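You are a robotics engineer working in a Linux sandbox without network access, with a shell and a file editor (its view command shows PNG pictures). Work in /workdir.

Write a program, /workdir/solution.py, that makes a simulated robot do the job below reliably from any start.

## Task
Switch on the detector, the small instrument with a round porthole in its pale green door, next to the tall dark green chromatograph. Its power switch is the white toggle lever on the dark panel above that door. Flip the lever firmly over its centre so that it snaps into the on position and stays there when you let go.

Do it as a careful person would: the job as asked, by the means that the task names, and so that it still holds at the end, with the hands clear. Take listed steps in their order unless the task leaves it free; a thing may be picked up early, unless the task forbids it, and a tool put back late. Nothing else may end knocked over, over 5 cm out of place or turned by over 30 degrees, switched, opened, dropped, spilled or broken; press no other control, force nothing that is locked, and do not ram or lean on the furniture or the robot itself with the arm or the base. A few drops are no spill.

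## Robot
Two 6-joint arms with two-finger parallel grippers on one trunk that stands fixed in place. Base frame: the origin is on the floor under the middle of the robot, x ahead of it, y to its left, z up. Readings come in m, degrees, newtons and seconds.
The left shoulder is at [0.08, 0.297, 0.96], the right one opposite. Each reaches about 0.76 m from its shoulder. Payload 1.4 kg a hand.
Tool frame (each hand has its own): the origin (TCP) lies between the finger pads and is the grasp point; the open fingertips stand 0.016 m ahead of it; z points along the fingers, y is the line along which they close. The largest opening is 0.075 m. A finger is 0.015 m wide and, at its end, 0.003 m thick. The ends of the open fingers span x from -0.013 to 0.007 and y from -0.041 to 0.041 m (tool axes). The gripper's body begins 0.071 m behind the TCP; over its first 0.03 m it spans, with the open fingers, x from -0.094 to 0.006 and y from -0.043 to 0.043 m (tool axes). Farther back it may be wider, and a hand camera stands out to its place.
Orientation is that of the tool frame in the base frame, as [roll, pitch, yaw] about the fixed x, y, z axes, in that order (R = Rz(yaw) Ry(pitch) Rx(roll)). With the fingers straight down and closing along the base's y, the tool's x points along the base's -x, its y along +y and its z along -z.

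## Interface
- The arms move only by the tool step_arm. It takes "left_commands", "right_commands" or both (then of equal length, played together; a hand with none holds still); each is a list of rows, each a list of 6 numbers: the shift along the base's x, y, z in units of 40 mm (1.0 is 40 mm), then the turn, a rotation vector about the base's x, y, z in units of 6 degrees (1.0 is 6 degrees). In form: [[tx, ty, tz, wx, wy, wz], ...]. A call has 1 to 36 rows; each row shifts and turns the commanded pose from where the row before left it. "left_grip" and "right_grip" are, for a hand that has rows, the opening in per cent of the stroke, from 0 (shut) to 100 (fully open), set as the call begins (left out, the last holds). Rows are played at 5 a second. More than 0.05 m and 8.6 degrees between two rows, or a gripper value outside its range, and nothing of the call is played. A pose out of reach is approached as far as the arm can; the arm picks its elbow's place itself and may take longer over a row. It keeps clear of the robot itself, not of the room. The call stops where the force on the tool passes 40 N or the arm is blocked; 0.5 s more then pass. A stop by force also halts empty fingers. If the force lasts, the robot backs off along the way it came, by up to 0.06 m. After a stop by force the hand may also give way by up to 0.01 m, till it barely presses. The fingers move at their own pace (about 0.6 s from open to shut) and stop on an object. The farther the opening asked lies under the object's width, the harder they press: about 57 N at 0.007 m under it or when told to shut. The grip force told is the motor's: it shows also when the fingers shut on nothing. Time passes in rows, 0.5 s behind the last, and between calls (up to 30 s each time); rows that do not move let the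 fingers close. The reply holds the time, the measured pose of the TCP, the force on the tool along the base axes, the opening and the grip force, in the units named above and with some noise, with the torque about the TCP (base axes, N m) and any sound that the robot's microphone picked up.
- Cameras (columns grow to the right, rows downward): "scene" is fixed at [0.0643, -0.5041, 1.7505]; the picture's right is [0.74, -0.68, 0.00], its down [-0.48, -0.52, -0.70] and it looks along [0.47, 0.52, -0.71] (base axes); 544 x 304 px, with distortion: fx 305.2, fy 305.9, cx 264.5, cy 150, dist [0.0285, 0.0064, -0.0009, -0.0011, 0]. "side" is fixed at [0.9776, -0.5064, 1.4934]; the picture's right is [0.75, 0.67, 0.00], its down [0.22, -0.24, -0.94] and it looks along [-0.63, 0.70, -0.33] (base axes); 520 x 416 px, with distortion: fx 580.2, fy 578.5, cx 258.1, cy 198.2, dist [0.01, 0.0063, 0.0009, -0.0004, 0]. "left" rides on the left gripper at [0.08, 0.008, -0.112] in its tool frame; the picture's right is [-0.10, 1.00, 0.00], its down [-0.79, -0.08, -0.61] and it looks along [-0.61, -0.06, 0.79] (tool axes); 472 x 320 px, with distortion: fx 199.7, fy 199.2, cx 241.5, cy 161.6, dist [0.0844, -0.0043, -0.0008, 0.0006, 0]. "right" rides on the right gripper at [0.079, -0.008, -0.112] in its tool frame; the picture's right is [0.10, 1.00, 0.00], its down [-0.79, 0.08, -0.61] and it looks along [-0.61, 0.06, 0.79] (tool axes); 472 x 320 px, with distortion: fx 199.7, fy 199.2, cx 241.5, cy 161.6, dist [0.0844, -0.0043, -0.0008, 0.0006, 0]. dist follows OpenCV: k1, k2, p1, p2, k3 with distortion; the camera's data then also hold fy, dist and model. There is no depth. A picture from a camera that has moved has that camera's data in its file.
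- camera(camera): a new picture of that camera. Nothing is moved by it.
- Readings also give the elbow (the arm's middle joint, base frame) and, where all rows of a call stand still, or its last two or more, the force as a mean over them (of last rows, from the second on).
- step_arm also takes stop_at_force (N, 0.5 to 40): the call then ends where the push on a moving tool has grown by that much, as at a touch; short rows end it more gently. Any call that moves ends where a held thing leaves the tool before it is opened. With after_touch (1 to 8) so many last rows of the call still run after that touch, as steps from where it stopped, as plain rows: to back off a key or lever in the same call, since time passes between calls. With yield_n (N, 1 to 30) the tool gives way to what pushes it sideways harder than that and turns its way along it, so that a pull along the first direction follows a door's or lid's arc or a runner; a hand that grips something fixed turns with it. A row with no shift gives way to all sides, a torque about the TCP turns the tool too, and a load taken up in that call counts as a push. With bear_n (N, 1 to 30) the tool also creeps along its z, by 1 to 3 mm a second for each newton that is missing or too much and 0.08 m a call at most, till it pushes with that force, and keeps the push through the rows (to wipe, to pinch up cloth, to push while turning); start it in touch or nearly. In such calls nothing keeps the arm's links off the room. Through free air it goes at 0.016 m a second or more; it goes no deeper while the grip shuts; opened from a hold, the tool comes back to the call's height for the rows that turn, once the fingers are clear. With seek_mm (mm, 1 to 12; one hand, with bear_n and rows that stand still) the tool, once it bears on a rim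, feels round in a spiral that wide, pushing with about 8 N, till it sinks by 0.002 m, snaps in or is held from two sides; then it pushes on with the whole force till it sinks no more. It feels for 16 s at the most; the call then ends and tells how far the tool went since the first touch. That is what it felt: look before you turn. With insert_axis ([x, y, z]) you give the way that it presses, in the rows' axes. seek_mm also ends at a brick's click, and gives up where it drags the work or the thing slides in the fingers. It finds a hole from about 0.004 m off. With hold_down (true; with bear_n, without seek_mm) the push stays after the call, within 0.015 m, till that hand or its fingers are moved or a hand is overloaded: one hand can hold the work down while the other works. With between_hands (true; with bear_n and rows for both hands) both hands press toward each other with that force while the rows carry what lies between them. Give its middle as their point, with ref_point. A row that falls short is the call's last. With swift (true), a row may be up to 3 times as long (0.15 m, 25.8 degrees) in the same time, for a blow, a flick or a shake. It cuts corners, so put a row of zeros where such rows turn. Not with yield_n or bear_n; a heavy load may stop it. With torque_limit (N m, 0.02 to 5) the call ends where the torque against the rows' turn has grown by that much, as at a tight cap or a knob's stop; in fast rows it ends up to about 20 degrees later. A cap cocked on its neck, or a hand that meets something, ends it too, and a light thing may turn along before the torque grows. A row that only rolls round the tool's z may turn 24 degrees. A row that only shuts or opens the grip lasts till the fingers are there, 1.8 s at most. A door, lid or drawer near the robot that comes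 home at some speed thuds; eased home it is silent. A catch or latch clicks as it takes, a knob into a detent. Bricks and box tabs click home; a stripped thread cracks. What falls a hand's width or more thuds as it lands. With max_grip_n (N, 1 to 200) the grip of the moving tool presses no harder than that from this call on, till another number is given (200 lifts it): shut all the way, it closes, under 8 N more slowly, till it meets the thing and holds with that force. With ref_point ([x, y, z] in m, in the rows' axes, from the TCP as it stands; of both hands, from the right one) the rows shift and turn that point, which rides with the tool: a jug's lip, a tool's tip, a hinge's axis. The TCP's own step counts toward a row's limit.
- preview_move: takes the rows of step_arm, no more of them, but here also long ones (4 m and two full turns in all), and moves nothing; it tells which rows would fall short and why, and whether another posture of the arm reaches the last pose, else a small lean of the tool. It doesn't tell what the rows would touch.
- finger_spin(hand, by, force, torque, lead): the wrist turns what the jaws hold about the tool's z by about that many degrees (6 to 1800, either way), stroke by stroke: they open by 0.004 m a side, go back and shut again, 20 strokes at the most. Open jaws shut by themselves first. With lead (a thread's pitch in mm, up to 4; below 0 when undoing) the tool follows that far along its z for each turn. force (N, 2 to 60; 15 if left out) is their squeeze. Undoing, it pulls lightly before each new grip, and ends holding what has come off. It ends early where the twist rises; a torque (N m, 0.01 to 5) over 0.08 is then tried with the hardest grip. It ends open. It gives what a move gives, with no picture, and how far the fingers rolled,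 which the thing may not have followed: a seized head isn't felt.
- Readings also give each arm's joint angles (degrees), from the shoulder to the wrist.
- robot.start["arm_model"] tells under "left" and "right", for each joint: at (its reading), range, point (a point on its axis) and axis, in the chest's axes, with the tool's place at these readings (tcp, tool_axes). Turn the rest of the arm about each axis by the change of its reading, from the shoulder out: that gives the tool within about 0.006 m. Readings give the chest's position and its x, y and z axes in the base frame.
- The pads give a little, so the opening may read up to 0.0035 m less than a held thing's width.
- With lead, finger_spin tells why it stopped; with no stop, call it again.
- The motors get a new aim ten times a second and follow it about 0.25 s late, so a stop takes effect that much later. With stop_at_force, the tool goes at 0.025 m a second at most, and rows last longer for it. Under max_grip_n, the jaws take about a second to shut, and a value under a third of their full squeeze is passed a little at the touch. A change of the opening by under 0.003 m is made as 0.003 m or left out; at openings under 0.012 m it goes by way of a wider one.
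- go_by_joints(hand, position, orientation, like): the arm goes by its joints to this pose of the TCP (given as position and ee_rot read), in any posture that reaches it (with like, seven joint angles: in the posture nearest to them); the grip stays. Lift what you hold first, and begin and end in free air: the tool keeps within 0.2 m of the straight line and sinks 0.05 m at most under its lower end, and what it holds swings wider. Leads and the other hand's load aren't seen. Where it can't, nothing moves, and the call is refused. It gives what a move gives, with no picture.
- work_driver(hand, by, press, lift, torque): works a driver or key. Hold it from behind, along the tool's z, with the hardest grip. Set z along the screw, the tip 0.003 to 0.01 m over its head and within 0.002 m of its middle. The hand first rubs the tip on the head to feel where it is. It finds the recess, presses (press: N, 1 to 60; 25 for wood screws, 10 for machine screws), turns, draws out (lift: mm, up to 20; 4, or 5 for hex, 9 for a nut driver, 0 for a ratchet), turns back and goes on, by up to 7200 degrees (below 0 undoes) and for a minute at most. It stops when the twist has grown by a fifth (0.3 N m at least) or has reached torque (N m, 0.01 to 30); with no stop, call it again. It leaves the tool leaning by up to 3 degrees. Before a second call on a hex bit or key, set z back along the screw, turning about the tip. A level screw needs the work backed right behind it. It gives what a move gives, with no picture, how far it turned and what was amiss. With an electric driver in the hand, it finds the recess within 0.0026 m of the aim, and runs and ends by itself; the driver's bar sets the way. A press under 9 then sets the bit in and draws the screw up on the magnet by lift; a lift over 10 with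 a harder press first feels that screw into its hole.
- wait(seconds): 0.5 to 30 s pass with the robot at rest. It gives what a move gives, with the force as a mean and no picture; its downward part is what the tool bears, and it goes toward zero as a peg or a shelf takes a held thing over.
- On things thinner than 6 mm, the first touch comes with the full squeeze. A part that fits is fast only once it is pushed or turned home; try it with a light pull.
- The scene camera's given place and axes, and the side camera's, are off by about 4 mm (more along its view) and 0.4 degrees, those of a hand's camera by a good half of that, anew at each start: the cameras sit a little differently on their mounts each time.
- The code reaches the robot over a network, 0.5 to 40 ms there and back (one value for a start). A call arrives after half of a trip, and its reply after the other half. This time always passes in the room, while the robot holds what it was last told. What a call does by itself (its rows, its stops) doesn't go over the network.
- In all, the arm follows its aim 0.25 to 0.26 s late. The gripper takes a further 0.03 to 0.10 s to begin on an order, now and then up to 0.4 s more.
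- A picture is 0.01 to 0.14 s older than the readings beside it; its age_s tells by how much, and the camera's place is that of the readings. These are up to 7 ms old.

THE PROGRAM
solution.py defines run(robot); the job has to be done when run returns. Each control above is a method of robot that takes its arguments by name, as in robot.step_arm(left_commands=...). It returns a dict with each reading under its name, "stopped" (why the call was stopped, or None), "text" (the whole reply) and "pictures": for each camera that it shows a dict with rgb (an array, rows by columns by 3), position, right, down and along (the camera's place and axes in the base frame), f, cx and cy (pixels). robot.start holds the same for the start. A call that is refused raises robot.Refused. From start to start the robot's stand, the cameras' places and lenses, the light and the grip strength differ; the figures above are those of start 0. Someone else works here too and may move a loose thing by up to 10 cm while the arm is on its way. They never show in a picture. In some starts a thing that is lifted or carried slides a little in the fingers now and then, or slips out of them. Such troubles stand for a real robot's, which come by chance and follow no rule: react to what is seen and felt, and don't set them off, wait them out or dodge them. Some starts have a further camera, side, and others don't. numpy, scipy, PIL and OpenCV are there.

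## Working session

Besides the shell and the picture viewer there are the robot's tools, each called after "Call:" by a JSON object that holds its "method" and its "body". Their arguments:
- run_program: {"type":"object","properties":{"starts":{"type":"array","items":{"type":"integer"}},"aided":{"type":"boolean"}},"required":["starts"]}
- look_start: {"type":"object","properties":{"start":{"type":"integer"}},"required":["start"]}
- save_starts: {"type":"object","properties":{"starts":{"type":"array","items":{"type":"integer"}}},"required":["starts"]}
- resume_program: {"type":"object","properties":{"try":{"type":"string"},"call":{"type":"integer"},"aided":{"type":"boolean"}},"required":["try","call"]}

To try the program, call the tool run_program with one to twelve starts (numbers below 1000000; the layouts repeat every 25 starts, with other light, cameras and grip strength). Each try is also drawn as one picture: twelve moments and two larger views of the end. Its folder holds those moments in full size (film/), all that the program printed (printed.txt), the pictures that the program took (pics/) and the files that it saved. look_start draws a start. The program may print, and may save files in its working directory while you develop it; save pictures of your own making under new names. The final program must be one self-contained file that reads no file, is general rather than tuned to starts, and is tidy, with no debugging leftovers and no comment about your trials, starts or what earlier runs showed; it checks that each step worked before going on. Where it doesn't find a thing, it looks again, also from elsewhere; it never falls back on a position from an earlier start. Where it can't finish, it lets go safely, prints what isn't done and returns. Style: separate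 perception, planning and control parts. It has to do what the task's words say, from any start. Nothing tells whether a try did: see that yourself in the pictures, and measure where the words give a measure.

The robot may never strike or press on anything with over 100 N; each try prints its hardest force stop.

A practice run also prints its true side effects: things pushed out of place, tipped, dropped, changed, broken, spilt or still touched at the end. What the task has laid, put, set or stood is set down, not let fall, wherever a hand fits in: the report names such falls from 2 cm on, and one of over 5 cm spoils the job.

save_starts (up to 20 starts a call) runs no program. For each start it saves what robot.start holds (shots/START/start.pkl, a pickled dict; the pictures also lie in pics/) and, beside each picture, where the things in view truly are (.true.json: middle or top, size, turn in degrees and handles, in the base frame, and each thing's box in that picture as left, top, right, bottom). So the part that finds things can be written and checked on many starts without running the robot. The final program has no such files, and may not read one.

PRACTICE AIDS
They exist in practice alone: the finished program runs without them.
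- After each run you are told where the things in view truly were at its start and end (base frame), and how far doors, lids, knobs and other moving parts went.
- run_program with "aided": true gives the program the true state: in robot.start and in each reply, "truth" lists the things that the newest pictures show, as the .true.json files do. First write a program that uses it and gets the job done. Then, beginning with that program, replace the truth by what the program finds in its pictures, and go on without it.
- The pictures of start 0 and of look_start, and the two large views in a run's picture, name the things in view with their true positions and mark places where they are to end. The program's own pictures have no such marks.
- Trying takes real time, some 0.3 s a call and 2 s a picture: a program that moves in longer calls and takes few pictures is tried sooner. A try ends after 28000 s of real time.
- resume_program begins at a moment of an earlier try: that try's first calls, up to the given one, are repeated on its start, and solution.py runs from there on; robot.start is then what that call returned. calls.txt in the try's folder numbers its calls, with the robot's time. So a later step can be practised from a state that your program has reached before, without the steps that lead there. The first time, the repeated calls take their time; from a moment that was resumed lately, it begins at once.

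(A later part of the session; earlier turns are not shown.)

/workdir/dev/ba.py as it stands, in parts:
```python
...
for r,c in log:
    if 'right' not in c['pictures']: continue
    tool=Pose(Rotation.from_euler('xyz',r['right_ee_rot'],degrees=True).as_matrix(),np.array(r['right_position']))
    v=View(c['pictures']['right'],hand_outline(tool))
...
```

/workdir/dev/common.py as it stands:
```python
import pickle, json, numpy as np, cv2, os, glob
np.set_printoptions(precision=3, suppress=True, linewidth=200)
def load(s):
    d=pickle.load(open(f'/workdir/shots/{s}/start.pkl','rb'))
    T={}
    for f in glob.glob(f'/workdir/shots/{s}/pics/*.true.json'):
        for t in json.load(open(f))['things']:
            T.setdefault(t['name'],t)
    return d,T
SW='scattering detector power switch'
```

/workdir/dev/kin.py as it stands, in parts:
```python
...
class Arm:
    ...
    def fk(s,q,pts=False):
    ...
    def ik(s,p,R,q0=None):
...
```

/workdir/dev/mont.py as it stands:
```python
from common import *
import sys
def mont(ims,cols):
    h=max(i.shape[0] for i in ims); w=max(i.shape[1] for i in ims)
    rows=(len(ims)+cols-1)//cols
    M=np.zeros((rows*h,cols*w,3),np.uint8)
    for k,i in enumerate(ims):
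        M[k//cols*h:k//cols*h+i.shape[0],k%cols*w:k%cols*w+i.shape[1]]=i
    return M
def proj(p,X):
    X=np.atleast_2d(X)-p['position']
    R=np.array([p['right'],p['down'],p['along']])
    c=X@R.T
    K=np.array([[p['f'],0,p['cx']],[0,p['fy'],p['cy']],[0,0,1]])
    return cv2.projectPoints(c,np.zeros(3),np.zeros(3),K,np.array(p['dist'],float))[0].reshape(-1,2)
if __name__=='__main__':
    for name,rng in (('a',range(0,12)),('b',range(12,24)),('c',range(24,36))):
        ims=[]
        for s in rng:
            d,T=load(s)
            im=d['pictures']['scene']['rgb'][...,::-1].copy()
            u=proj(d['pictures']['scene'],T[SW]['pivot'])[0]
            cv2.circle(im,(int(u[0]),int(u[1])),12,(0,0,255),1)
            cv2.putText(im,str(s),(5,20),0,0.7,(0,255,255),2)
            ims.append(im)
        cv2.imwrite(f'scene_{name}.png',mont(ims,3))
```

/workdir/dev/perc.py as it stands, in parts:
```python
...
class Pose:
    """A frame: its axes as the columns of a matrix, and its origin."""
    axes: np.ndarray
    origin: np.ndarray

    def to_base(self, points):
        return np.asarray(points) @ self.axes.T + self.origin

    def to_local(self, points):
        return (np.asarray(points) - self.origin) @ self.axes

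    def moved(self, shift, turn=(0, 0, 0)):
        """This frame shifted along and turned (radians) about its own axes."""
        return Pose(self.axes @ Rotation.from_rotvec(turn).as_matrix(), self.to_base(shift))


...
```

```bash
cd /workdir; cat > solution.py <<'E'
"""Switch on the detector: lift its toggle lever with the shut fingers of the right hand.

The arm's readings are a centimetre or two off, so the fingertips are steered by the hand's
camera, against a model of the detector's front that is fitted to every picture.
"""
from dataclasses import dataclass

import cv2
import numpy as np
from scipy.ndimage import map_coordinates
from scipy.optimize import least_squares
from scipy.signal import correlate
from scipy.spatial.transform import Rotation

UP = np.array([0.0, 0.0, 1.0])

# The detector's front, in metres from the lever's pivot: x to the right, y up, z out of the
# panel. Boxes are (left, bottom, right, top).
CASING = (-0.053, -0.065, 0.273, 0.106)
PANEL = (-0.0426, -0.0426, 0.263, 0.097)
DISPLAY = (0.100, 0.043, 0.240, 0.077)
DISPLAY_RISE = 0.0024
KEYS = [(x - 0.018, -0.014, x + 0.018, 0.004) for x in (0.12, 0.17, 0.22)]
LOGO = (-0.024, 0.063, 0.036, 0.076)
PLATE = (-0.011, -0.017, 0.011, 0.017)
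DOOR = (-0.053, -0.325, 0.273, -0.065)
PORTHOLE = (0.110, -0.175, 0.074)  # x, y, radius
LEVER = (0.012, 0.007, 0.024)  # width, thickness, length

# The shut gripper, in the tool frame: its tip, and one half of its outline as the camera sees it.
FINGERTIP = np.array([-0.001, 0.0, 0.016])
HALF_OUTLINE = [(0.005, 0.004, 0.019), (0.002, 0.010, -0.012), (-0.003, 0.026, -0.050),
                (-0.003, 0.032, -0.069), (0.0, 0.042, -0.071), (-0.010, 0.046, -0.110)]


class Unfinished(Exception):
    """The job cannot be carried on; the message tells why."""


@dataclass
class Pose:
    """A frame: its axes as the columns of a matrix, and its origin."""
    axes: np.ndarray
    origin: np.ndarray

    def to_base(self, points):
        return np.asarray(points) @ self.axes.T + self.origin

    def to_local(self, points):
        return (np.asarray(points) - self.origin) @ self.axes

    def moved(self, shift, turn=(0, 0, 0)):
        """This frame shifted along and turned (radians) about its own axes."""
        return Pose(self.axes @ Rotation.from_rotvec(turn).as_matrix(), self.to_base(shift))


# ------------------------------------------------------------------------------- perception

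CELL = 0.003  # grain of the painted front, m


class View:
    """A picture with its camera. With the tool's pose, the gripper is masked out of it."""

    def __init__(self, picture, tool=None):
        axes = np.array([picture[name] for name in ("right", "down", "along")], float).T
        self.pose = Pose(axes, np.array(picture["position"], float))
        self.matrix = np.array([[picture["f"], 0, picture["cx"]],
                                [0, picture.get("fy", picture["f"]), picture["cy"]],
                                [0, 0, 1]], float)
        self.dist = np.array(picture.get("dist", np.zeros(5)), float)
        grey = cv2.cvtColor(np.ascontiguousarray(picture["rgb"]), cv2.COLOR_RGB2GRAY)
        self.grey = cv2.GaussianBlur(grey.astype(np.float32), (0, 0), 0.7)
        self.clear = np.zeros(grey.shape, np.uint8)
        self.clear[2:-2, 2:-2] = 1
        if tool is not None:
            outline = HALF_OUTLINE + [(x, -y, z) for x, y, z in HALF_OUTLINE[::-1]]
            cv2.fillPoly(self.clear, [np.int32(self.project(tool.to_base(outline)).round())], 0)

    def project(self, points):
        local = self.pose.to_local(points)
        x, y = np.moveaxis(local[..., :2] / np.maximum(local[..., 2:], 1e-3), -1, 0)
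        k1, k2, p1, p2, k3 = self.dist
        r2 = np.minimum(x * x + y * y, 4.0)
        radial = 1 + r2 * (k1 + r2 * (k2 + r2 * k3))
        bent = np.stack([x * radial + 2 * p1 * x * y + p2 * (r2 + 2 * x * x),
                         y * radial + 2 * p2 * x * y + p1 * (r2 + 2 * y * y)], -1)
        return bent * np.diag(self.matrix)[:2] + self.matrix[:2, 2]

    def brightness(self, pixels):
        return map_coordinates(self.grey, [pixels[..., 1], pixels[..., 0]], order=1, mode="nearest")

    def shows(self, pixels):
        return map_coordinates(self.clear, [pixels[..., 1], pixels[..., 0]], order=0) > 0


def corners(box, rise=0.0):
    left, bottom, right, top = box
    return np.array([[left, bottom, rise], [right, bottom, rise], [right, top, rise], [left, top, rise]])


def model_edges():
    """Points on the front's edges, and each edge's direction with the bright side on its right."""
    points, ways = [], []
    for ends, spacing in ((corners(PANEL), 0.004), (corners(PLATE), 0.003),
                          (corners(DISPLAY, DISPLAY_RISE)[::-1], 0.006)):
        for start, end in zip(ends, np.roll(ends, -1, axis=0)):
            length = np.linalg.norm(end - start)
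            for distance in np.arange(0.003, length - 0.003, spacing):
                ways.append((end - start) / length)
                points.append(start + distance * ways[-1])
    x, y, radius = PORTHOLE
    for angle in np.radians(np.arange(0, 360, 6)):
        points.append([x + radius * np.cos(angle), y + radius * np.sin(angle), 0])
        ways.append([-np.sin(angle), np.cos(angle), 0])
    return np.array(points), np.array(ways)


def front_grid(margin=0):
    """A grid of points over the front and so many cells around it."""
    columns, rows = round((CASING[2] - CASING[0]) / CELL), round((CASING[3] - DOOR[1]) / CELL)
    x, y = np.meshgrid(CASING[0] + CELL * np.arange(0.5 - margin, columns + margin),
                       DOOR[1] + CELL * np.arange(0.5 - margin, rows + margin))
    return np.stack([x, y, np.zeros_like(x)], -1)


def painted_front():
    """The front's pattern of light and dark on that grid."""
    x, y, _ = np.moveaxis(front_grid(), -1, 0)
    shade = np.zeros(x.shape)
    parts = [(CASING, 0.72), (DOOR, 0.55), (PANEL, 0.26), (DISPLAY, 0.66), (LOGO, 0.45)]
    for (left, bottom, right, top), value in parts + [(key, 0.7) for key in KEYS]:
        shade[(x >= left) & (x <= right) & (y >= bottom) & (y <= top)] = value
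    shade[np.hypot(x - PORTHOLE[0], y - PORTHOLE[1]) < PORTHOLE[2]] = 0.26
    return cv2.GaussianBlur(shade, (0, 0), 0.8)


EDGE_POINTS, EDGE_WAYS = model_edges()
PATTERN = painted_front()


def match_pattern(view, front, margin):
    """Slide the front in its plane to where the picture is most like it: (pose, correlation)."""
    pixels = view.project(front.to_base(front_grid(margin)))
    seen = view.shows(pixels).astype(float)
    grey = view.brightness(pixels) * seen
    ones = np.ones_like(PATTERN)
    n, g, gg, p, pp, gp = (correlate(a, b, "valid", "fft") for a, b in (
        (seen, ones), (grey, ones), (grey ** 2, ones), (seen, PATTERN), (seen, PATTERN ** 2), (grey, PATTERN)))
    n = np.maximum(n, 1)
    score = (gp - g * p / n) / np.sqrt(np.maximum((gg - g * g / n) * (pp - p * p / n), 1e-3))
    score[n < max(0.08 * PATTERN.size, 0.5 * n.max())] = 0
    row, column = np.unravel_index(np.argmax(score), score.shape)
    return front.moved([(column - margin) * CELL, (row - margin) * CELL, 0]), score[row, column]


def match_edges(view, front, reach):
    """Seek each model edge within reach pixels: (model points, pixels found, directions sought)."""
    pixels = view.project(front.to_base(EDGE_POINTS))
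    along = view.project(front.to_base(EDGE_POINTS + 0.001 * EDGE_WAYS)) - pixels
    along /= np.maximum(np.linalg.norm(along, axis=1, keepdims=True), 1e-9)
    across = np.c_[-along[:, 1], along[:, 0]]
    offsets = np.arange(-reach - 1, reach + 1.01, 0.5)
    lines = pixels[:, None] + offsets[:, None] * across[:, None]
    profile = sum(view.brightness(lines + step * along[:, None]) for step in (-1, 0, 1)) / 3
    slope = (profile[:, 2:] - profile[:, :-2]) * view.shows(lines[:, 1:-1])
    offsets = offsets[1:-1]
    best = 1 + np.argmax((slope * np.exp(-0.5 * (offsets / reach) ** 2))[:, 1:-1], axis=1)
    before, peak, after = (slope[np.arange(len(slope)), best + k] for k in (-1, 0, 1))
    fraction = np.clip(0.5 * (after - before) / np.maximum(2 * peak - before - after, 1e-6), -1, 1)
    found = pixels + (offsets[best] + 0.5 * fraction)[:, None] * across
    good = (peak > 2) & view.shows(pixels) & view.shows(found + across) & view.shows(found - across)
    return EDGE_POINTS[good], found[good], across[good]


def fit_front(view, front):
    """Fit the front to the picture's edges from a guess: (pose, share of the edges that agree)."""
    for reach in (8, 5, 3, 2):
        points, found, across = match_edges(view, front, reach)
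        if len(points) < 40:
            return front, 0.0

        def misfit(step):
            pixels = view.project(front.moved(step[:3], step[3:]).to_base(points))
            return np.r_[np.sum((pixels - found) * across, axis=1), step[:3] / 0.03, step[3:] / 0.1]

        fit = least_squares(misfit, np.zeros(6), loss="cauchy", f_scale=reach / 5,
                            x_scale=[0.01] * 3 + [0.05] * 3, max_nfev=30)
        front = front.moved(fit.x[:3], fit.x[3:])
    in_view = view.shows(view.project(front.to_base(EDGE_POINTS))).sum()
    return front, np.sum(np.abs(fit.fun[:-6]) < 0.8) / max(in_view, 1)


def upright(front, degrees):
    return front.axes[:, 1] @ UP > np.cos(np.radians(degrees))


def confirmed_front(view, guesses):
    """The first guess that, once fitted, stands upright and has the front's edges and pattern."""
    for guess in guesses:
        front, share = fit_front(view, guess)
        print("   fit", round(share, 2), round(match_pattern(view, front, 0)[1], 2))  # DEBUG
        if share > 0.7 and upright(front, 15) and match_pattern(view, front, 0)[1] > 0.7:
            return front
    return None


def dark_quadrilaterals(view):
    """Four-cornered dark patches with something bright in them, anticlockwise as seen."""
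    for level in np.geomspace(20, 190, 18):
        dark = np.uint8((view.grey < level) & (view.clear > 0))
        contours, tree = cv2.findContours(dark, cv2.RETR_CCOMP, cv2.CHAIN_APPROX_SIMPLE)
        for i, contour in enumerate(contours):
            area, (_, _, hole, parent) = cv2.contourArea(contour), tree[0, i]
            if area < 400 or parent >= 0 or hole < 0:
                continue
            hull = cv2.convexHull(contour)
            quad = cv2.approxPolyDP(hull, 0.03 * cv2.arcLength(hull, True), True)
            if len(quad) == 4 and area > 0.8 * cv2.contourArea(hull):
                yield np.float64(quad[::-1] if cv2.contourArea(quad, True) > 0 else quad)


def find_front(view):
    """Search the whole picture for the detector's front; None if it is not there."""
    guesses = []
    for quad in dark_quadrilaterals(view):
        for first in range(4):
            _, turns, shifts, _ = cv2.solvePnPGeneric(corners(PANEL), np.roll(quad, first, axis=0),
                                                      view.matrix, view.dist, flags=cv2.SOLVEPNP_IPPE)
            for turn, shift in zip(turns, shifts):
                guess = Pose(view.pose.axes @ cv2.Rodrigues(turn)[0], view.pose.to_base(shift.ravel()))
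                if np.isfinite(shift).all() and upright(guess, 25):
                    guesses.append(match_pattern(view, guess, 0))
    guesses.sort(key=lambda guess: -guess[1])
    return confirmed_front(view, [guess for guess, score in guesses[:6] if score > 0.3])


def track_front(view, last):
    """The front near where it was last seen, or else anywhere in the picture."""
    return confirmed_front(view, [match_pattern(view, last, 25)[0], last]) or find_front(view)


def lever_angle(view, front):
    """How far the white lever points above level, in degrees; None if it is not made out."""
    width, thickness, length = LEVER
    section = (-width / 2, -thickness / 2, width / 2, thickness / 2)
    block = np.vstack([corners(section), corners(section, length)])
    angles = np.arange(-30, 31, 2)
    shapes = np.zeros((len(angles),) + view.grey.shape, np.uint8)
    for shape, angle in zip(shapes, angles):
        pixels = view.project(front.moved([0, 0, 0], [-np.radians(angle), 0, 0]).to_base(block))
        cv2.fillConvexPoly(shape, cv2.convexHull(np.int32(pixels * 16)), 1, shift=4)
    around = cv2.dilate(shapes.max(axis=0), np.ones((5, 5), np.uint8)) & view.clear > 0
    if around.sum() < 40:
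        return None
    grey, shapes = view.grey[around], shapes[:, around].astype(float)
    grey, shapes = grey - grey.mean(), shapes - shapes.mean(axis=1, keepdims=True)
    scores = shapes @ grey / (np.linalg.norm(shapes, axis=1) * np.linalg.norm(grey) + 1e-9)
    print("   lever", angles[np.argmax(scores)], round(scores.max(), 2))  # DEBUG
    return int(angles[np.argmax(scores)]) if scores.max() > 0.5 else None


# --------------------------------------------------------------------------------- planning

LOOKOUT = np.array([0.44, -0.30, 1.10])  # free air before the right shoulder
WORK_YAW, WORK_PITCH = -7, 5  # of the fingers from the panel's inward normal, degrees
ON_ANGLE = 10  # a lever this far above level has snapped over

# Places of the fingertip in the front's frame.
UNDER_LEVER, LEVER_LIFTED = -0.024, 0.001  # heights
FAR_OFF, NEAR_BY, BEFORE_LEVER, BY_PANEL = 0.25, 0.11, 0.05, 0.009  # distances from the panel


def sideways_axes(yaw, pitch):
    """Tool axes with the fingers at this heading and rise, shut one above the other, camera right."""
    turn = Rotation.from_euler("ZY", [yaw, -pitch], degrees=True).as_matrix()
    return np.column_stack([-turn[:, 1], -turn[:, 2], turn[:, 0]])


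def search_poses():
    """Poses from which the hand's camera sweeps the room ahead."""
    return [Pose(sideways_axes(yaw, pitch), LOOKOUT)
            for pitch, yaws in ((-15, (0, 20, 40, -20, -40)), (15, (-30, -10, 10, 30, 50))) for yaw in yaws]


def work_pose(front, tip):
    """The tool's pose that puts the fingertip at this place of the front's frame."""
    facing = np.column_stack([-front.axes[:, 2], -front.axes[:, 0], front.axes[:, 1]])
    axes = facing @ sideways_axes(WORK_YAW, WORK_PITCH)
    return Pose(axes, front.to_base(tip) - axes @ FINGERTIP)


def level_axes(front):
    """The front's axes set truly upright; the hand travels along these."""
    right = np.cross(UP, front.axes[:, 2])
    right /= np.linalg.norm(right)
    return np.column_stack([right, UP, np.cross(right, UP)])


def straight_rows(shift, turn, stride):
    """Equal rows for step_arm that add up to a shift (m) and a turn (degrees)."""
    count = int(np.ceil(max(np.linalg.norm(shift) / stride, np.linalg.norm(turn) / 6, 1)))
    return [[float(value) for value in np.r_[np.divide(shift, 0.04), np.divide(turn, 6)] / count]] * count


# ---------------------------------------------------------------------------------- control

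class Hand:
    """The right arm with its fingers shut, and its camera."""

    def __init__(self, robot):
        self.robot = robot
        self.reading = robot.start

    @property
    def tool(self):
        axes = Rotation.from_euler("xyz", self.reading["right_ee_rot"], degrees=True).as_matrix()
        return Pose(axes, np.array(self.reading["right_position"], float))

    def step(self, shift, turn=(0, 0, 0), guard=None):
        """Move straight; with a guard (N), slowly and only till that push. False if stopped."""
        rows = straight_rows(shift, turn, 0.004 if guard else 0.02)
        options = {"stop_at_force": guard} if guard else {}
        for first in range(0, len(rows), 34):
            self.reading = self.robot.step_arm(right_commands=rows[first:first + 34] + [[0.0] * 6] * 2,
                                               right_grip=0, **options)
            r = self.reading  # DEBUG
            print("step", np.round(np.array(shift) * 1000, 1), np.round(turn, 1), r["right_position"], r["right_joint angles"], r["right_wrist_force"], r["stopped"], r["time"])  # DEBUG
            if self.reading["stopped"]:
                return False
        return True

    def go(self, pose):
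        """Travel through free air to a pose."""
        tool = self.tool
        turn = Rotation.from_matrix(pose.axes @ tool.axes.T).as_rotvec(degrees=True)
        if not self.step(pose.origin - tool.origin, turn):
            raise Unfinished(f"the arm was stopped on its way ({self.reading['stopped']})")

    def view(self):
        return View(self.robot.camera(camera="right")["pictures"]["right"], self.tool)


class SwitchJob:
    """Finds the detector, flips its lever and checks the result."""

    def __init__(self, robot):
        self.robot = robot
        self.hand = Hand(robot)
        self.front = None
        self.view = None

    @property
    def tip(self):
        """The fingertip in the front's frame."""
        return self.front.to_local(self.hand.tool.to_base(FINGERTIP))

    def locate(self):
        for name in ("scene", "side"):
            if name in self.robot.start["pictures"]:
                self.front = find_front(View(self.robot.start["pictures"][name]))
                if self.front:
                    self.hand.go(search_poses()[0])
                    return
        for pose in search_poses():
            self.hand.go(pose)
            self.front = find_front(self.hand.view())
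            if self.front:
                return
        raise Unfinished("the detector was not found")

    def look(self):
        for _ in range(2):
            self.view = self.hand.view()
            front = track_front(self.view, self.front)
            if front:
                self.front = front
                print("   tip", np.round(self.tip * 1000, 1), "up", np.round(front.axes[:, 1], 3), "n", np.round(front.axes[:, 2], 3))  # DEBUG
                return
        raise Unfinished("the detector's panel was lost from sight")

    def nudge(self, shift, guard=None):
        return self.hand.step(level_axes(self.front) @ shift, guard=guard)

    def steer(self, target, tolerance, guard):
        for _ in range(8):
            error = target - self.tip
            if np.all(np.abs(error) < tolerance):
                return True
            self.nudge(error, guard)
            self.look()
        return False

    def run(self):
        self.locate()
        for distance in (FAR_OFF, NEAR_BY, BEFORE_LEVER):
            self.hand.go(work_pose(self.front, [0, UNDER_LEVER, distance]))
            self.look()
        lever_angle(self.view, self.front)
        self.steer(np.array([0, UNDER_LEVER, BEFORE_LEVER - 0.01]), [0.003, 0.003, 0.005], 15)
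        self.steer(np.array([0, UNDER_LEVER, BY_PANEL]), [0.003, 0.004, 0.0025], 15)
        lever_angle(self.view, self.front)
        for _ in range(10):
            self.nudge([0, 0.004, 0], 20)
            print(self.hand.reading["text"].split("right_position")[1].replace("\n", " ")[:150], self.hand.reading["text"].split("chest axes")[1][55:])
            self.look()
            if (lever_angle(self.view, self.front) or 0) > ON_ANGLE or self.tip[1] > 0.004:
                break
        self.robot.camera(camera="side")
        self.nudge([0, 0, 0.04])
        self.look()
        lever_angle(self.view, self.front)
        self.nudge([0, 0, 0.10])
        self.look()
        lever_angle(self.view, self.front)


def run(robot):
    SwitchJob(robot).run()
E
```

```text
(no output)
```

Call:
{"method": "run_program", "body": {"starts": [0]}}

```text
start 0: the program ran to its end; ended at 32 s after 36 calls; force stops 0; side effects: none; picture: runs/004_start0/film.png
truly, at the start (base frame, m): scattering detector power switch middle [0.691, 0.026, 1.181], turned to -0.0 degrees (shut 0.0, open 36.0); pump door middle [0.337, 0.387, 1.008], turned to 0.0 degrees (shut 0.0, open 110.0); autosampler door middle [0.353, 0.368, 1.256], turned to 0.0 degrees (shut 0.0, open 110.0); chromatograph power switch middle [0.248, 0.469, 0.885], turned to 36.0 degrees (shut 0.0, open 36.0); column oven door middle [0.53, 0.194, 1.225], turned to 0.0 degrees (shut 0.0, open 95.0); chromatograph drain hose middle [0.426, 0.175, 0.636]; detector drain hose middle [0.546, 0.127, 0.706]
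truly, at the end (base frame, m): scattering detector power switch middle [0.691, 0.026, 1.181], turned to -0.0 degrees (shut 0.0, open 36.0); pump door middle [0.337, 0.387, 1.008], turned to 0.0 degrees (shut 0.0, open 110.0); scattering detector heat key middle [0.782, -0.052, 1.18], slid to -0.0 (shut 0.0, open 0.002); scattering detector gas key middle [0.818, -0.087, 1.18], slid to -0.0 (shut 0.0, open 0.002); autosampler door middle [0.353, 0.368, 1.256], turned to 0.0 degrees (shut 0.0, open 110.0); scattering detector zero key middle [0.853, -0.123, 1.18], slid to -0.0 (shut 0.0, open 0.002); column oven door middle [0.53, 0.194, 1.225], turned to 0.0 degrees (shut 0.0, open 95.0); scattering detector door middle [0.784, -0.036, 0.985], turned to 0.0 degrees (shut 0.0, open 100.0); chromatograph drain hose middle [0.426, 0.175, 0.636]; detector drain hose middle [0.546, 0.127, 0.706]
truly, parts that move: scattering detector power switch turns from 0 (shut) to 36 (open) degrees: -0 at the start, -0 to 1.7 on the way, -0 at the end; pump door turns from 0 (shut) to 110 (open) degrees: 0 at the start, 0 to 0 on the way, 0 at the end; autosampler door turns from 0 (shut) to 110 (open) degrees: 0 at the start, 0 to 0 on the way, 0 at the end; chromatograph power switch turns from 0 (shut) to 36 (open) degrees: 36 at the start, 36 to 36 on the way, 36 at the end; column oven door turns from 0 (shut) to 95 (open) degrees: 0 at the start, 0 to 0 on the way, 0 at the end; scattering detector heat key slides from 0 (shut) to 2 (open) mm: -0 at the start, -0 to -0 on the way, -0 at the end; scattering detector gas key slides from 0 (shut) to 2 (open) mm: -0 at the start, -0 to -0 on the way, -0 at the end; scattering detector zero key slides from 0 (shut) to 2 (open) mm: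 -0 at the start, -0 to -0 on the way, -0 at the end
[ -0.  -16.9   5.1] up [0.046 0.007 0.999] n [-0.696 -0.717  0.037]
   lever -14 0.78
step [0. 0. 4.] [0 0 0] [0.6975, 0.0239, 1.1575] [27.9, 48.7, 0.0, 49.4, -8.2, 79.2, -87.9] [-9.8, -4.9, -4.9] None 23.8
: [0.6975, 0.0239, 1.1575] right_ee_rot: [-89.9, 2.0, -51.3] right_wrist_force: [-9.8, -4.9, -4.9] right_mean force: [-12.25, -7.16, -4.7] right_momen 
   fit 0.9 0.78
   tip [  0.1 -17.3   5.1] up [0.046 0.007 0.999] n [-0.696 -0.717  0.037]
   lever -12 0.78
step [0. 0. 4.] [0 0 0] [0.6976, 0.024, 1.1577] [27.9, 48.9, 0.0, 48.6, -7.0, 79.2, -87.9] [-9.2, -5.2, -3.7] None 25.0
: [0.6976, 0.024, 1.1577] right_ee_rot: [-90.5, 2.2, -51.3] right_wrist_force: [-9.2, -5.2, -3.7] right_mean force: [-11.55, -6.43, -4.49] right_momen 1.0]]
   fit 0.89 0.78
   tip [  0.2 -17.3   4.8] up [0.046 0.007 0.999] n [-0.696 -0.717  0.037]
   lever -12 0.78
step [0. 0. 4.] [0 0 0] [0.6982, 0.0243, 1.1577] [27.9, 49.3, 0.0, 47.3, -5.5, 79.2, -87.9] [-7.2, -3.4, -3.1] None 26.2
: [0.6982, 0.0243, 1.1577] right_ee_rot: [-91.0, 2.3, -51.3] right_wrist_force: [-7.2, -3.4, -3.1] right_mean force: [-10.26, -5.55, -4.35] right_mome 1.0]]
   fit 0.91 0.78
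   tip [  0.3 -17.6   4.2] up [0.044 0.006 0.999] n [-0.696 -0.717  0.035]
   lever -12 0.78
step [0. 0. 4.] [0 0 0] [0.6992, 0.0245, 1.1578] [27.9, 49.9, 0.0, 45.5, -3.7, 79.2, -87.8] [-9.4, -6.2, -5.3] None 27.4
: [0.6992, 0.0245, 1.1578] right_ee_rot: [-91.7, 2.5, -51.4] right_wrist_force: [-9.4, -6.2, -5.3] right_mean force: [-12.86, -6.67, -5.58] right_mome 1.0]]
   fit 0.89 0.78
   tip [  0.6 -17.9   3.4] up [0.044 0.005 0.999] n [-0.696 -0.717  0.035]
   lever -12 0.79
step [0. 0. 4.] [0 0 0] [0.699, 0.0246, 1.158] [27.9, 50.1, 0.0, 44.5, -2.2, 79.2, -87.8] [-11.4, -6.4, -4.4] None 28.6
: [0.699, 0.0246, 1.158] right_ee_rot: [-92.3, 2.6, -51.4] right_wrist_force: [-11.4, -6.4, -4.4] right_mean force: [-13.31, -7.28, -5.97] right_momen .0001, 1.0]]
   fit 0.91 0.79
   tip [  0.7 -17.9   3.4] up [0.044 0.005 0.999] n [-0.696 -0.717  0.034]
   lever -12 0.79
step [-27.9 -28.7   0. ] [0 0 0] [0.6735, -0.0015, 1.1738] [26.7, 38.5, 0.0, 64.2, -13.7, 78.1, -87.8] [6.4, 3.5, 1.2] None 30.1
   fit 0.95 0.83
   tip [-2.4 -0.1 38.4] up [0.046 0.007 0.999] n [-0.697 -0.716  0.037]
   lever -12 0.86
step [-69.8 -71.6   0. ] [0 0 0] [0.6018, -0.0715, 1.1768] [22.5, 16.1, 0.0, 96.9, -24.3, 74.0, -87.9] [3.8, 2.7, 1.2] None 32.1
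   fit 0.94 0.89
   tip [ -2.6   4.4 138.7] up [0.052 0.011 0.999] n [-0.697 -0.716  0.044]
   lever -14 0.87
```

```bash
cd /workdir; cut -c1-230 runs/004_start0/printed.txt | sed 's/right_ee_rot.*right_mean/mean/' | grep -v "fit" | head -48; ls runs/004_start0/pics/*.png | tr '\n' ' '; cd dev; python3 -c "
from common import *
from mont import mont
fs=sorted(glob.glob('../runs/004_start0/pics/*_right.png'))
ims=[cv2.resize(cv2.imread(f)[80:200,180:300],None,fx=4,fy=4,interpolation=cv2.INTER_CUBIC) for f in fs[4:16:2]]
f=sorted(glob.glob('../runs/004_start0/pics/*_side.png'))[-1]
ims.append(cv2.resize(cv2.imread(f)[250:330,340:420],None,fx=6,fy=6,interpolation=cv2.INTER_CUBIC))
cv2.imwrite('t.png',mont(ims,4))
"
```

```text
step [ 46.5  -2.8 215.5] [-57.5 -59.3  75.7] [0.44, -0.2994, 1.0975] [11.7, -26.1, 0.0, 137.8, -5.7, 101.6, -86.6] [1.2, 1.3, 0.6] None 4.9
step [ 71.4 142.3  60.3] [  6.4 -19.3  38.4] [0.5089, -0.1602, 1.1551] [14.0, -6.8, 0.0, 130.3, -38.0, 66.1, -88.3] [-3.3, -0.7, -1.6] None 7.6
   tip [ -2.4 -16.2 270.2] up [0.058 0.012 0.998] n [-0.695 -0.718  0.049]
step [112.6 113.  -15.1] [-0.   2.7  0.9] [0.6202, -0.0438, 1.1485] [24.5, 23.8, 0.0, 95.0, -32.2, 75.0, -88.0] [-4.9, -2.2, -0.2] None 10.4
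   tip [ -6.8 -23.  108. ] up [0.051 0.011 0.999] n [-0.695 -0.718  0.044]
step [44.9 37.  -3.4] [-0.4  0.8 -0.7] [0.6642, -0.0094, 1.1464] [26.3, 36.1, 0.0, 76.3, -25.1, 77.6, -88.0] [-6.4, -3.4, -0.5] None 12.0
   tip [  0.2 -26.2  52.3] up [0.049 0.01  0.999] n [-0.694 -0.719  0.041]
   lever -14 0.82
step [8.4 9.  2.2] [0 0 0] [0.6731, -0.0012, 1.1486] [26.7, 38.9, 0.0, 71.2, -23.0, 78.0, -88.0] [-5.4, -4.6, -1.9] None 13.8
   tip [  0.7 -24.   40.3] up [0.048 0.01  0.999] n [-0.695 -0.718  0.04 ]
step [21.3 23.  -0. ] [0 0 0] [0.6946, 0.0221, 1.1496] [27.9, 47.2, 0.0, 56.7, -16.8, 79.2, -88.0] [-6.4, -3.8, -1.7] None 16.5
   tip [ -0.5 -23.7   9. ] up [0.047 0.01  0.999] n [-0.695 -0.718  0.04 ]
   lever -14 0.77
step [0. 0. 4.] [0 0 0] [0.6956, 0.0232, 1.1541] [27.9, 47.7, 0.0, 54.9, -15.6, 79.2, -88.0] [-6.4, -3.5, -0.8] None 17.7
: [0.6956, 0.0232, 1.1541] mean force: [-8.96, -5.21, -2.21] right_momen 
   tip [ -0.8 -19.1   7.1] up [0.047 0.01  0.999] n [-0.695 -0.718  0.04 ]
   lever -14 0.78
step [0. 0. 4.] [0 0 0] [0.6958, 0.0232, 1.154] [27.9, 47.8, 0.0, 54.4, -14.7, 79.2, -88.0] [-5.9, -3.9, -2.2] None 18.9
: [0.6958, 0.0232, 1.154] mean force: [-6.03, -3.81, -2.62] right_moment 
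   tip [ -0.7 -19.6   7.1] up [0.047 0.009 0.999] n [-0.695 -0.718  0.039]
   lever -14 0.79
step [0. 0. 4.] [0 0 0] [0.6959, 0.0232, 1.1573] [27.9, 47.9, 0.0, 53.3, -13.5, 79.2, -87.9] [-6.9, -3.7, -1.3] None 20.1
: [0.6959, 0.0232, 1.1573] mean force: [-7.17, -4.58, -2.86] right_momen 
   tip [ -0.7 -16.4   7.2] up [0.047 0.009 0.999] n [-0.695 -0.718  0.039]
   lever -14 0.78
step [0. 0. 4.] [0 0 0] [0.6968, 0.0235, 1.1575] [27.9, 48.3, 0.0, 51.6, -11.4, 79.2, -88.0] [-7.7, -4.4, -1.8] None 21.3
: [0.6968, 0.0235, 1.1575] mean force: [-10.54, -5.85, -3.79] right_mome 
   tip [ -0.3 -16.5   5.6] up [0.046 0.008 0.999] n [-0.695 -0.718  0.038]
   lever -14 0.79
step [0. 0. 4.] [0 0 0] [0.6976, 0.0239, 1.1573] [27.9, 48.6, 0.0, 50.3, -9.7, 79.2, -87.9] [-8.6, -4.9, -3.9] None 22.6
: [0.6976, 0.0239, 1.1573] mean force: [-11.35, -6.12, -3.97] right_mome 
   tip [ -0.  -16.9   5.1] up [0.046 0.007 0.999] n [-0.696 -0.717  0.037]
   lever -14 0.78
step [0. 0. 4.] [0 0 0] [0.6975, 0.0239, 1.1575] [27.9, 48.7, 0.0, 49.4, -8.2, 79.2, -87.9] [-9.8, -4.9, -4.9] None 23.8
: [0.6975, 0.0239, 1.1575] mean force: [-12.25, -7.16, -4.7] right_momen 
   tip [  0.1 -17.3   5.1] up [0.046 0.007 0.999] n [-0.696 -0.717  0.037]
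   lever -12 0.78
step [0. 0. 4.] [0 0 0] [0.6976, 0.024, 1.1577] [27.9, 48.9, 0.0, 48.6, -7.0, 79.2, -87.9] [-9.2, -5.2, -3.7] None 25.0
: [0.6976, 0.024, 1.1577] mean force: [-11.55, -6.43, -4.49] right_momen 1.0]]
   tip [  0.2 -17.3   4.8] up [0.046 0.007 0.999] n [-0.696 -0.717  0.037]
   lever -12 0.78
step [0. 0. 4.] [0 0 0] [0.6982, 0.0243, 1.1577] [27.9, 49.3, 0.0, 47.3, -5.5, 79.2, -87.9] [-7.2, -3.4, -3.1] None 26.2
: [0.6982, 0.0243, 1.1577] mean force: [-10.26, -5.55, -4.35] right_mome 1.0]]
   tip [  0.3 -17.6   4.2] up [0.044 0.006 0.999] n [-0.696 -0.717  0.035]
   lever -12 0.78
step [0. 0. 4.] [0 0 0] [0.6992, 0.0245, 1.1578] [27.9, 49.9, 0.0, 45.5, -3.7, 79.2, -87.8] [-9.4, -6.2, -5.3] None 27.4
: [0.6992, 0.0245, 1.1578] mean force: [-12.86, -6.67, -5.58] right_mome 1.0]]
   tip [  0.6 -17.9   3.4] up [0.044 0.005 0.999] n [-0.696 -0.717  0.035]
runs/004_start0/pics/000_left.png runs/004_start0/pics/000_right.png runs/004_start0/pics/000_scene.png runs/004_start0/pics/000_side.png runs/004_start0/pics/004_right.png runs/004_start0/pics/006_right.png runs/004_start0/pics/008_right.png runs/004_start0/pics/011_right.png runs/004_start0/pics/013_right.png runs/004_start0/pics/015_right.png runs/004_start0/pics/018_right.png runs/004_start0/pics/020_right.png runs/004_start0/pics/022_right.png runs/004_start0/pics/024_right.png runs/004_start0/pics/026_right.png runs/004_start0/pics/029_right.png runs/004_start0/pics/031_right.png runs/004_start0/pics/033_right.png runs/004_start0/pics/035_right.png runs/004_start0/pics/036_side.png runs/004_start0/pics/039_right.png runs/004_start0/pics/041_right.png 
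```

View /workdir/dev/t.png

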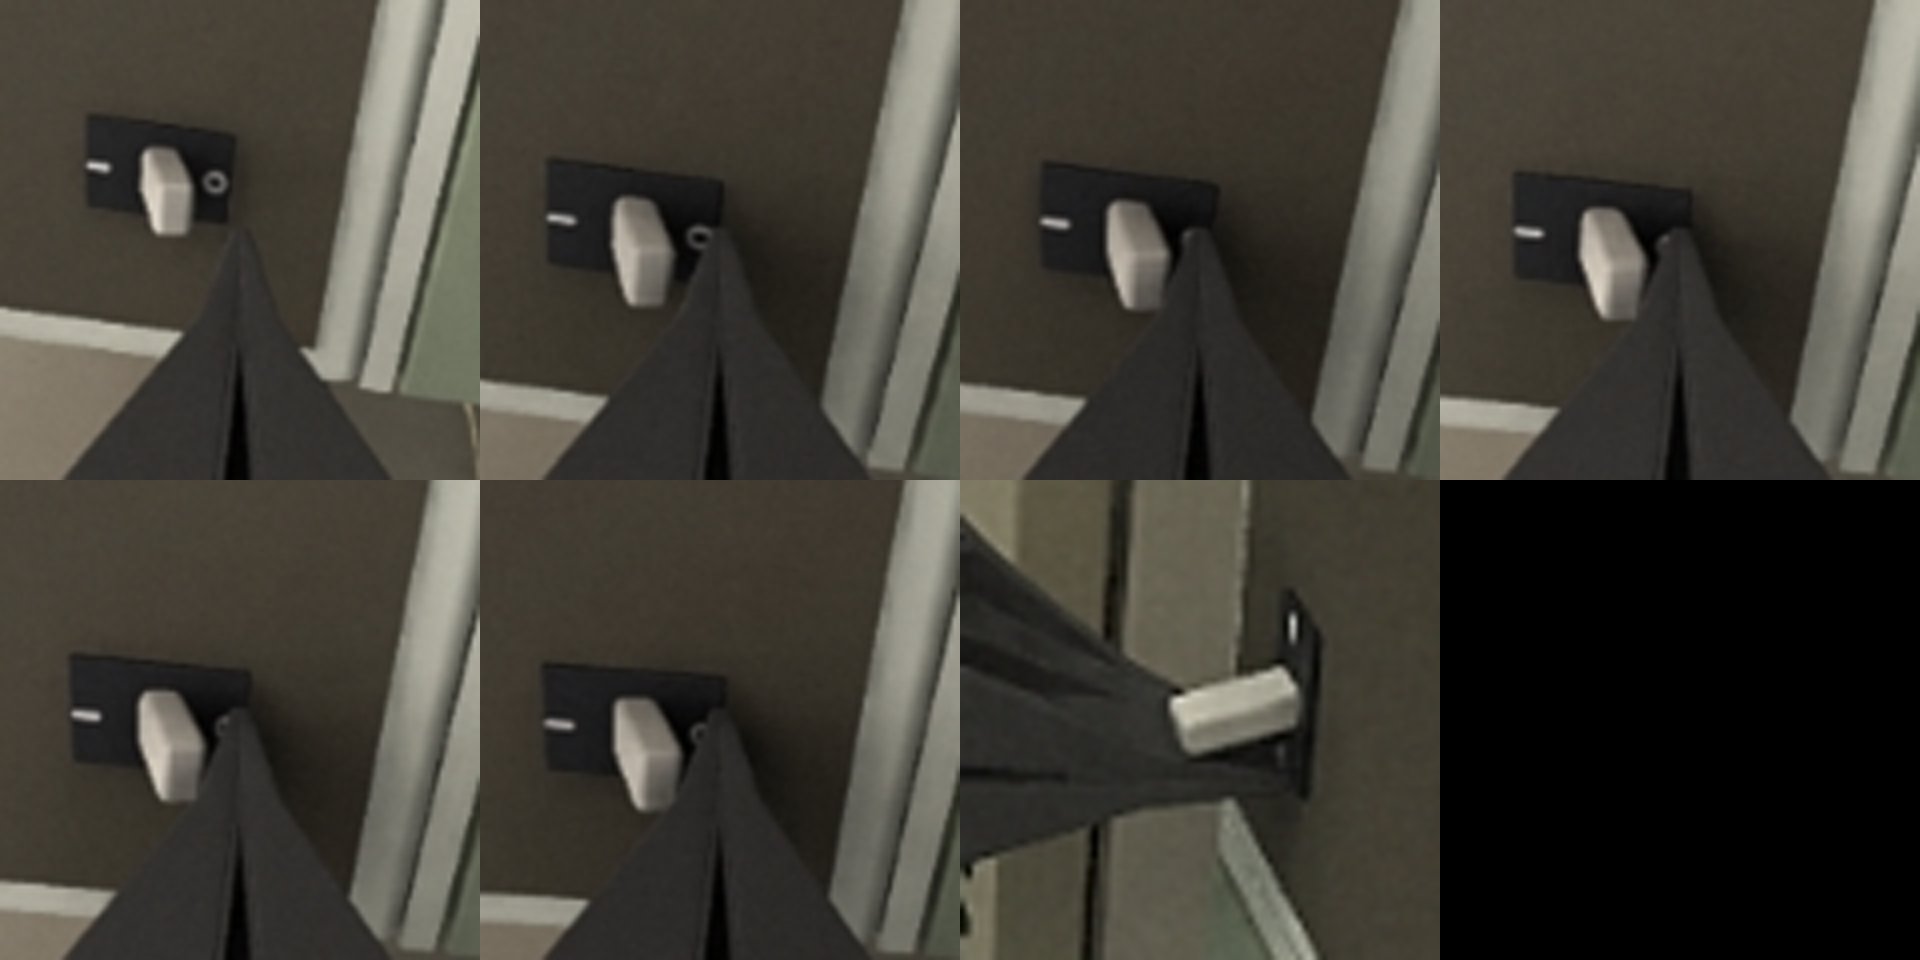

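```bash
cd /workdir/dev; cat > stiff.py <<'E'
from kin import *
import re,ast
d,T=load(0); A=Arm(d,'right')
L=[l for l in open('../runs/004_start0/printed.txt') if l.startswith('step')]
p=np.array(d['right_position']); R=Rot.from_euler('xyz',d['right_ee_rot'],degrees=True).as_matrix()
def jac(q):
    p0,R0=A.fk(q); J=[]
    for i in (0,1,3,4,5,6):
        q2=q.copy(); q2[i]+=.01; p1,R1=A.fk(q2)
        J.append(np.r_[p1-p0,Rot.from_matrix(R1@R0.T).as_rotvec()]/np.radians(.01))
    return np.array(J).T
for l in L:
    g=[np.array([float(x) for x in s.replace(',',' ').split()]) for s in re.findall(r'\[([^\]]*)\]',l)]
    p=p+g[0]/1000; R=Rot.from_rotvec(g[1],degrees=True).as_matrix()@R
    q,e=A.ik(p,R,g[3])
    print('cmd-meas',((p-g[2])*1000).round(1),'dq',(q-g[3]).round(1)[[0,1,3,4,5,6]],'F',g[4],'JtF',(jac(g[3])[:3].T@-g[4]).round(2))
q=np.array([27.9,47.8,0,54.4,-14.7,79.2,-88]); J=jac(q)
for K in ([80,80,80,10,10,10],[80,80,80,20,10,10],[80,80,80,40,10,10]):
    C=J@np.diag(1/np.array(K,float))@J.T
    for ang in (-20,0,20):
        F=np.r_[np.sin(np.radians(ang))*np.array([-.707,-.707]),np.cos(np.radians(ang)),0,0,0]
        x=C@F; print(K,ang,'per N: right,up,out mm',np.array([x[:3]@[.707,-.707,0],x[2],x[:3]@[-.707,-.707,0]])*1000,'rot',np.degrees(x[3:]))
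E
python3 stiff.py
```

```text
cmd-meas [ 0.  -0.6  2.5] dq [-0.3 -0.4  0.1 -0.4 -0.7 -0.5] F [1.2 1.3 0.6] JtF [-0.49  0.01  0.43  0.23  0.25  0.04]
cmd-meas [2.5 2.5 5.2] dq [-0.1  0.7 -1.1 -0.5 -0.9  0.2] F [-3.3 -0.7 -1.6] JtF [-0.15 -0.06 -1.   -0.33  0.11 -0.06]
cmd-meas [ 3.8 -0.9 -3.3] dq [-0.3  0.8 -0.7  0.4 -0.3  0.1] F [-4.9 -2.2 -0.2] JtF [-0.02  0.9  -0.38  0.02  0.01  0.  ]
cmd-meas [ 4.7  1.7 -4.6] dq [-0.1  1.1 -1.7  1.3 -0.3 -0. ] F [-6.4 -3.4 -0.5] JtF [ 0.2   1.02 -0.45 -0.05 -0.09 -0.01]
cmd-meas [ 4.2  2.5 -4.6] dq [-0.   1.2 -1.9  1.6 -0.2 -0.1] F [-5.4 -4.6 -1.9] JtF [ 1.21  0.04 -1.06 -0.39 -0.35 -0.07]
cmd-meas [ 4.   2.2 -5.6] dq [-0.1  1.5 -2.3  1.7 -0.2 -0.1] F [-6.4 -3.8 -1.7] JtF [ 0.35  0.23 -0.77 -0.34 -0.15 -0.06]
cmd-meas [ 3.   1.1 -6.1] dq [-0.1  1.  -1.4  1.4 -0.2 -0.1] F [-6.4 -3.5 -0.8] JtF [ 0.16  0.86 -0.28 -0.11 -0.11 -0.02]
cmd-meas [ 2.8  1.1 -2. ] dq [-0.1  1.  -1.9  1.5 -0.2 -0.1] F [-5.9 -3.9 -2.2] JtF [ 0.57 -0.16 -0.98 -0.48 -0.2  -0.08]
cmd-meas [ 2.7  1.1 -1.3] dq [-0.1  0.9 -1.9  1.2 -0.2 -0.2] F [-6.9 -3.7 -1.3] JtF [ 0.12  0.64 -0.49 -0.26 -0.1  -0.05]
cmd-meas [1.8 0.8 2.5] dq [-0.1  0.6 -1.2  0.1 -0.2 -0.1] F [-7.7 -4.4 -1.8] JtF [ 0.31  0.5  -0.7  -0.4  -0.16 -0.07]
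cmd-meas [1.  0.4 6.7] dq [-0.1  0.5 -1.1 -0.6 -0.2 -0.2] F [-8.6 -4.9 -3.9] JtF [ 0.34 -0.75 -1.71 -0.94 -0.17 -0.17]
cmd-meas [ 1.1  0.4 10.5] dq [-0.1  0.5 -1.4 -1.  -0.2 -0.2] F [-9.8 -4.9 -4.9] JtF [-0.05 -1.24 -2.18 -1.22 -0.09 -0.22]
cmd-meas [ 1.   0.3 14.3] dq [-0.1  0.5 -1.8 -1.2 -0.2 -0.2] F [-9.2 -5.2 -3.7] JtF [ 0.34 -0.49 -1.59 -0.95 -0.18 -0.17]
cmd-meas [ 0.4 -0.  18.3] dq [-0.1  0.3 -1.9 -1.6 -0.2 -0.2] F [-7.2 -3.4 -3.1] JtF [-0.16 -0.59 -1.34 -0.81 -0.03 -0.15]
cmd-meas [-0.6 -0.2 22.2] dq [-0.1  0.  -1.5 -2.2 -0.2 -0.3] F [-9.4 -6.2 -5.3] JtF [ 0.91 -1.48 -2.31 -1.4  -0.32 -0.25]
cmd-meas [-0.4 -0.3 26. ] dq [-0.1  0.1 -2.  -2.5 -0.2 -0.3] F [-11.4  -6.4  -4.4] JtF [ 0.39 -0.49 -1.81 -1.24 -0.21 -0.22]
cmd-meas [-2.8 -2.9 10.2] dq [-0.3 -1.1  0.4 -0.4 -0.5 -0.3] F [6.4 3.5 1.2] JtF [-0.24 -0.76  0.55  0.28  0.11  0.05]
cmd-meas [-0.9 -4.5  7.2] dq [-0.6 -0.7  0.  -0.1 -1.   0. ] F [3.8 2.7 1.2] JtF [-0.6  -0.3   0.76  0.28  0.16  0.05]
[80, 80, 80, 10, 10, 10] -20 per N: right,up,out mm [-1.492 13.742  1.309] rot [ 0.776 -1.966  0.169]
[80, 80, 80, 10, 10, 10] 0 per N: right,up,out mm [-0.592 15.321  1.915] rot [ 0.86  -2.154 -0.008]
[80, 80, 80, 10, 10, 10] 20 per N: right,up,out mm [ 0.38  15.052  2.29 ] rot [ 0.841 -2.083 -0.183]
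[80, 80, 80, 20, 10, 10] -20 per N: right,up,out mm [-1.461 10.948  1.21 ] rot [ 0.471 -1.39   0.169]
[80, 80, 80, 20, 10, 10] 0 per N: right,up,out mm [-0.559 12.309  1.808] rot [ 0.531 -1.533 -0.008]
[80, 80, 80, 20, 10, 10] 20 per N: right,up,out mm [ 0.411 12.185  2.188] rot [ 0.528 -1.491 -0.183]
[80, 80, 80, 40, 10, 10] -20 per N: right,up,out mm [-1.446  9.551  1.16 ] rot [ 0.318 -1.101  0.169]
[80, 80, 80, 40, 10, 10] 0 per N: right,up,out mm [-0.542 10.802  1.755] rot [ 0.367 -1.222 -0.008]
[80, 80, 80, 40, 10, 10] 20 per N: right,up,out mm [ 0.427 10.751  2.137] rot [ 0.371 -1.195 -0.183]
```

```bash
cd /workdir; python3 - <<'E'
s=open('solution.py').read()
a=s.index("        for _ in range(10):\n            self.nudge([0, 0.004, 0], 20)")
s=s[:a]+'''        for i in range(12):
            want = work_pose(self.front, [0, 0, 0])
            turn = Rotation.from_matrix(want.axes @ self.hand.tool.axes.T).as_rotvec(degrees=True)
            out = np.clip(min(0.009 + 0.001 * i, 0.013) - self.tip[2], -0.002, 0.004) + 0.001
            self.hand.step(level_axes(self.front) @ [-self.tip[0] * .5, 0.008, out], turn, 25)
            print(self.hand.reading["right_mean force"], self.hand.reading["text"].split("chest axes")[1][62:])
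            self.look()
            if (lever_angle(self.view, self.front) or 0) > ON_ANGLE or self.tip[1] > 0.004:
                break
        self.robot.camera(camera="side")
        self.nudge([0, -0.01, 0.04])
        self.look()
        lever_angle(self.view, self.front)
        self.nudge([0, 0, 0.10])
        self.look()
        lever_angle(self.view, self.front)


def run(robot):
    SwitchJob(robot).run()
'''
s=s.replace('''        print("   fit", round(share, 2), round(match_pattern(view, front, 0)[1], 2))  # DEBUG\n''','')
s=s.replace(''', "up", np.round(front.axes[:, 1], 3), "n", np.round(front.axes[:, 2], 3))  # DEBUG''',''')  # DEBUG''')
s=s.replace('''r["right_position"], r["right_joint angles"], r["right_wrist_force"], r["stopped"], r["time"])''','''r["right_position"][2], r["right_joint angles"][1:5], r["stopped"])''')
open('solution.py','w').write(s)
E
```

```text
(no output)
```

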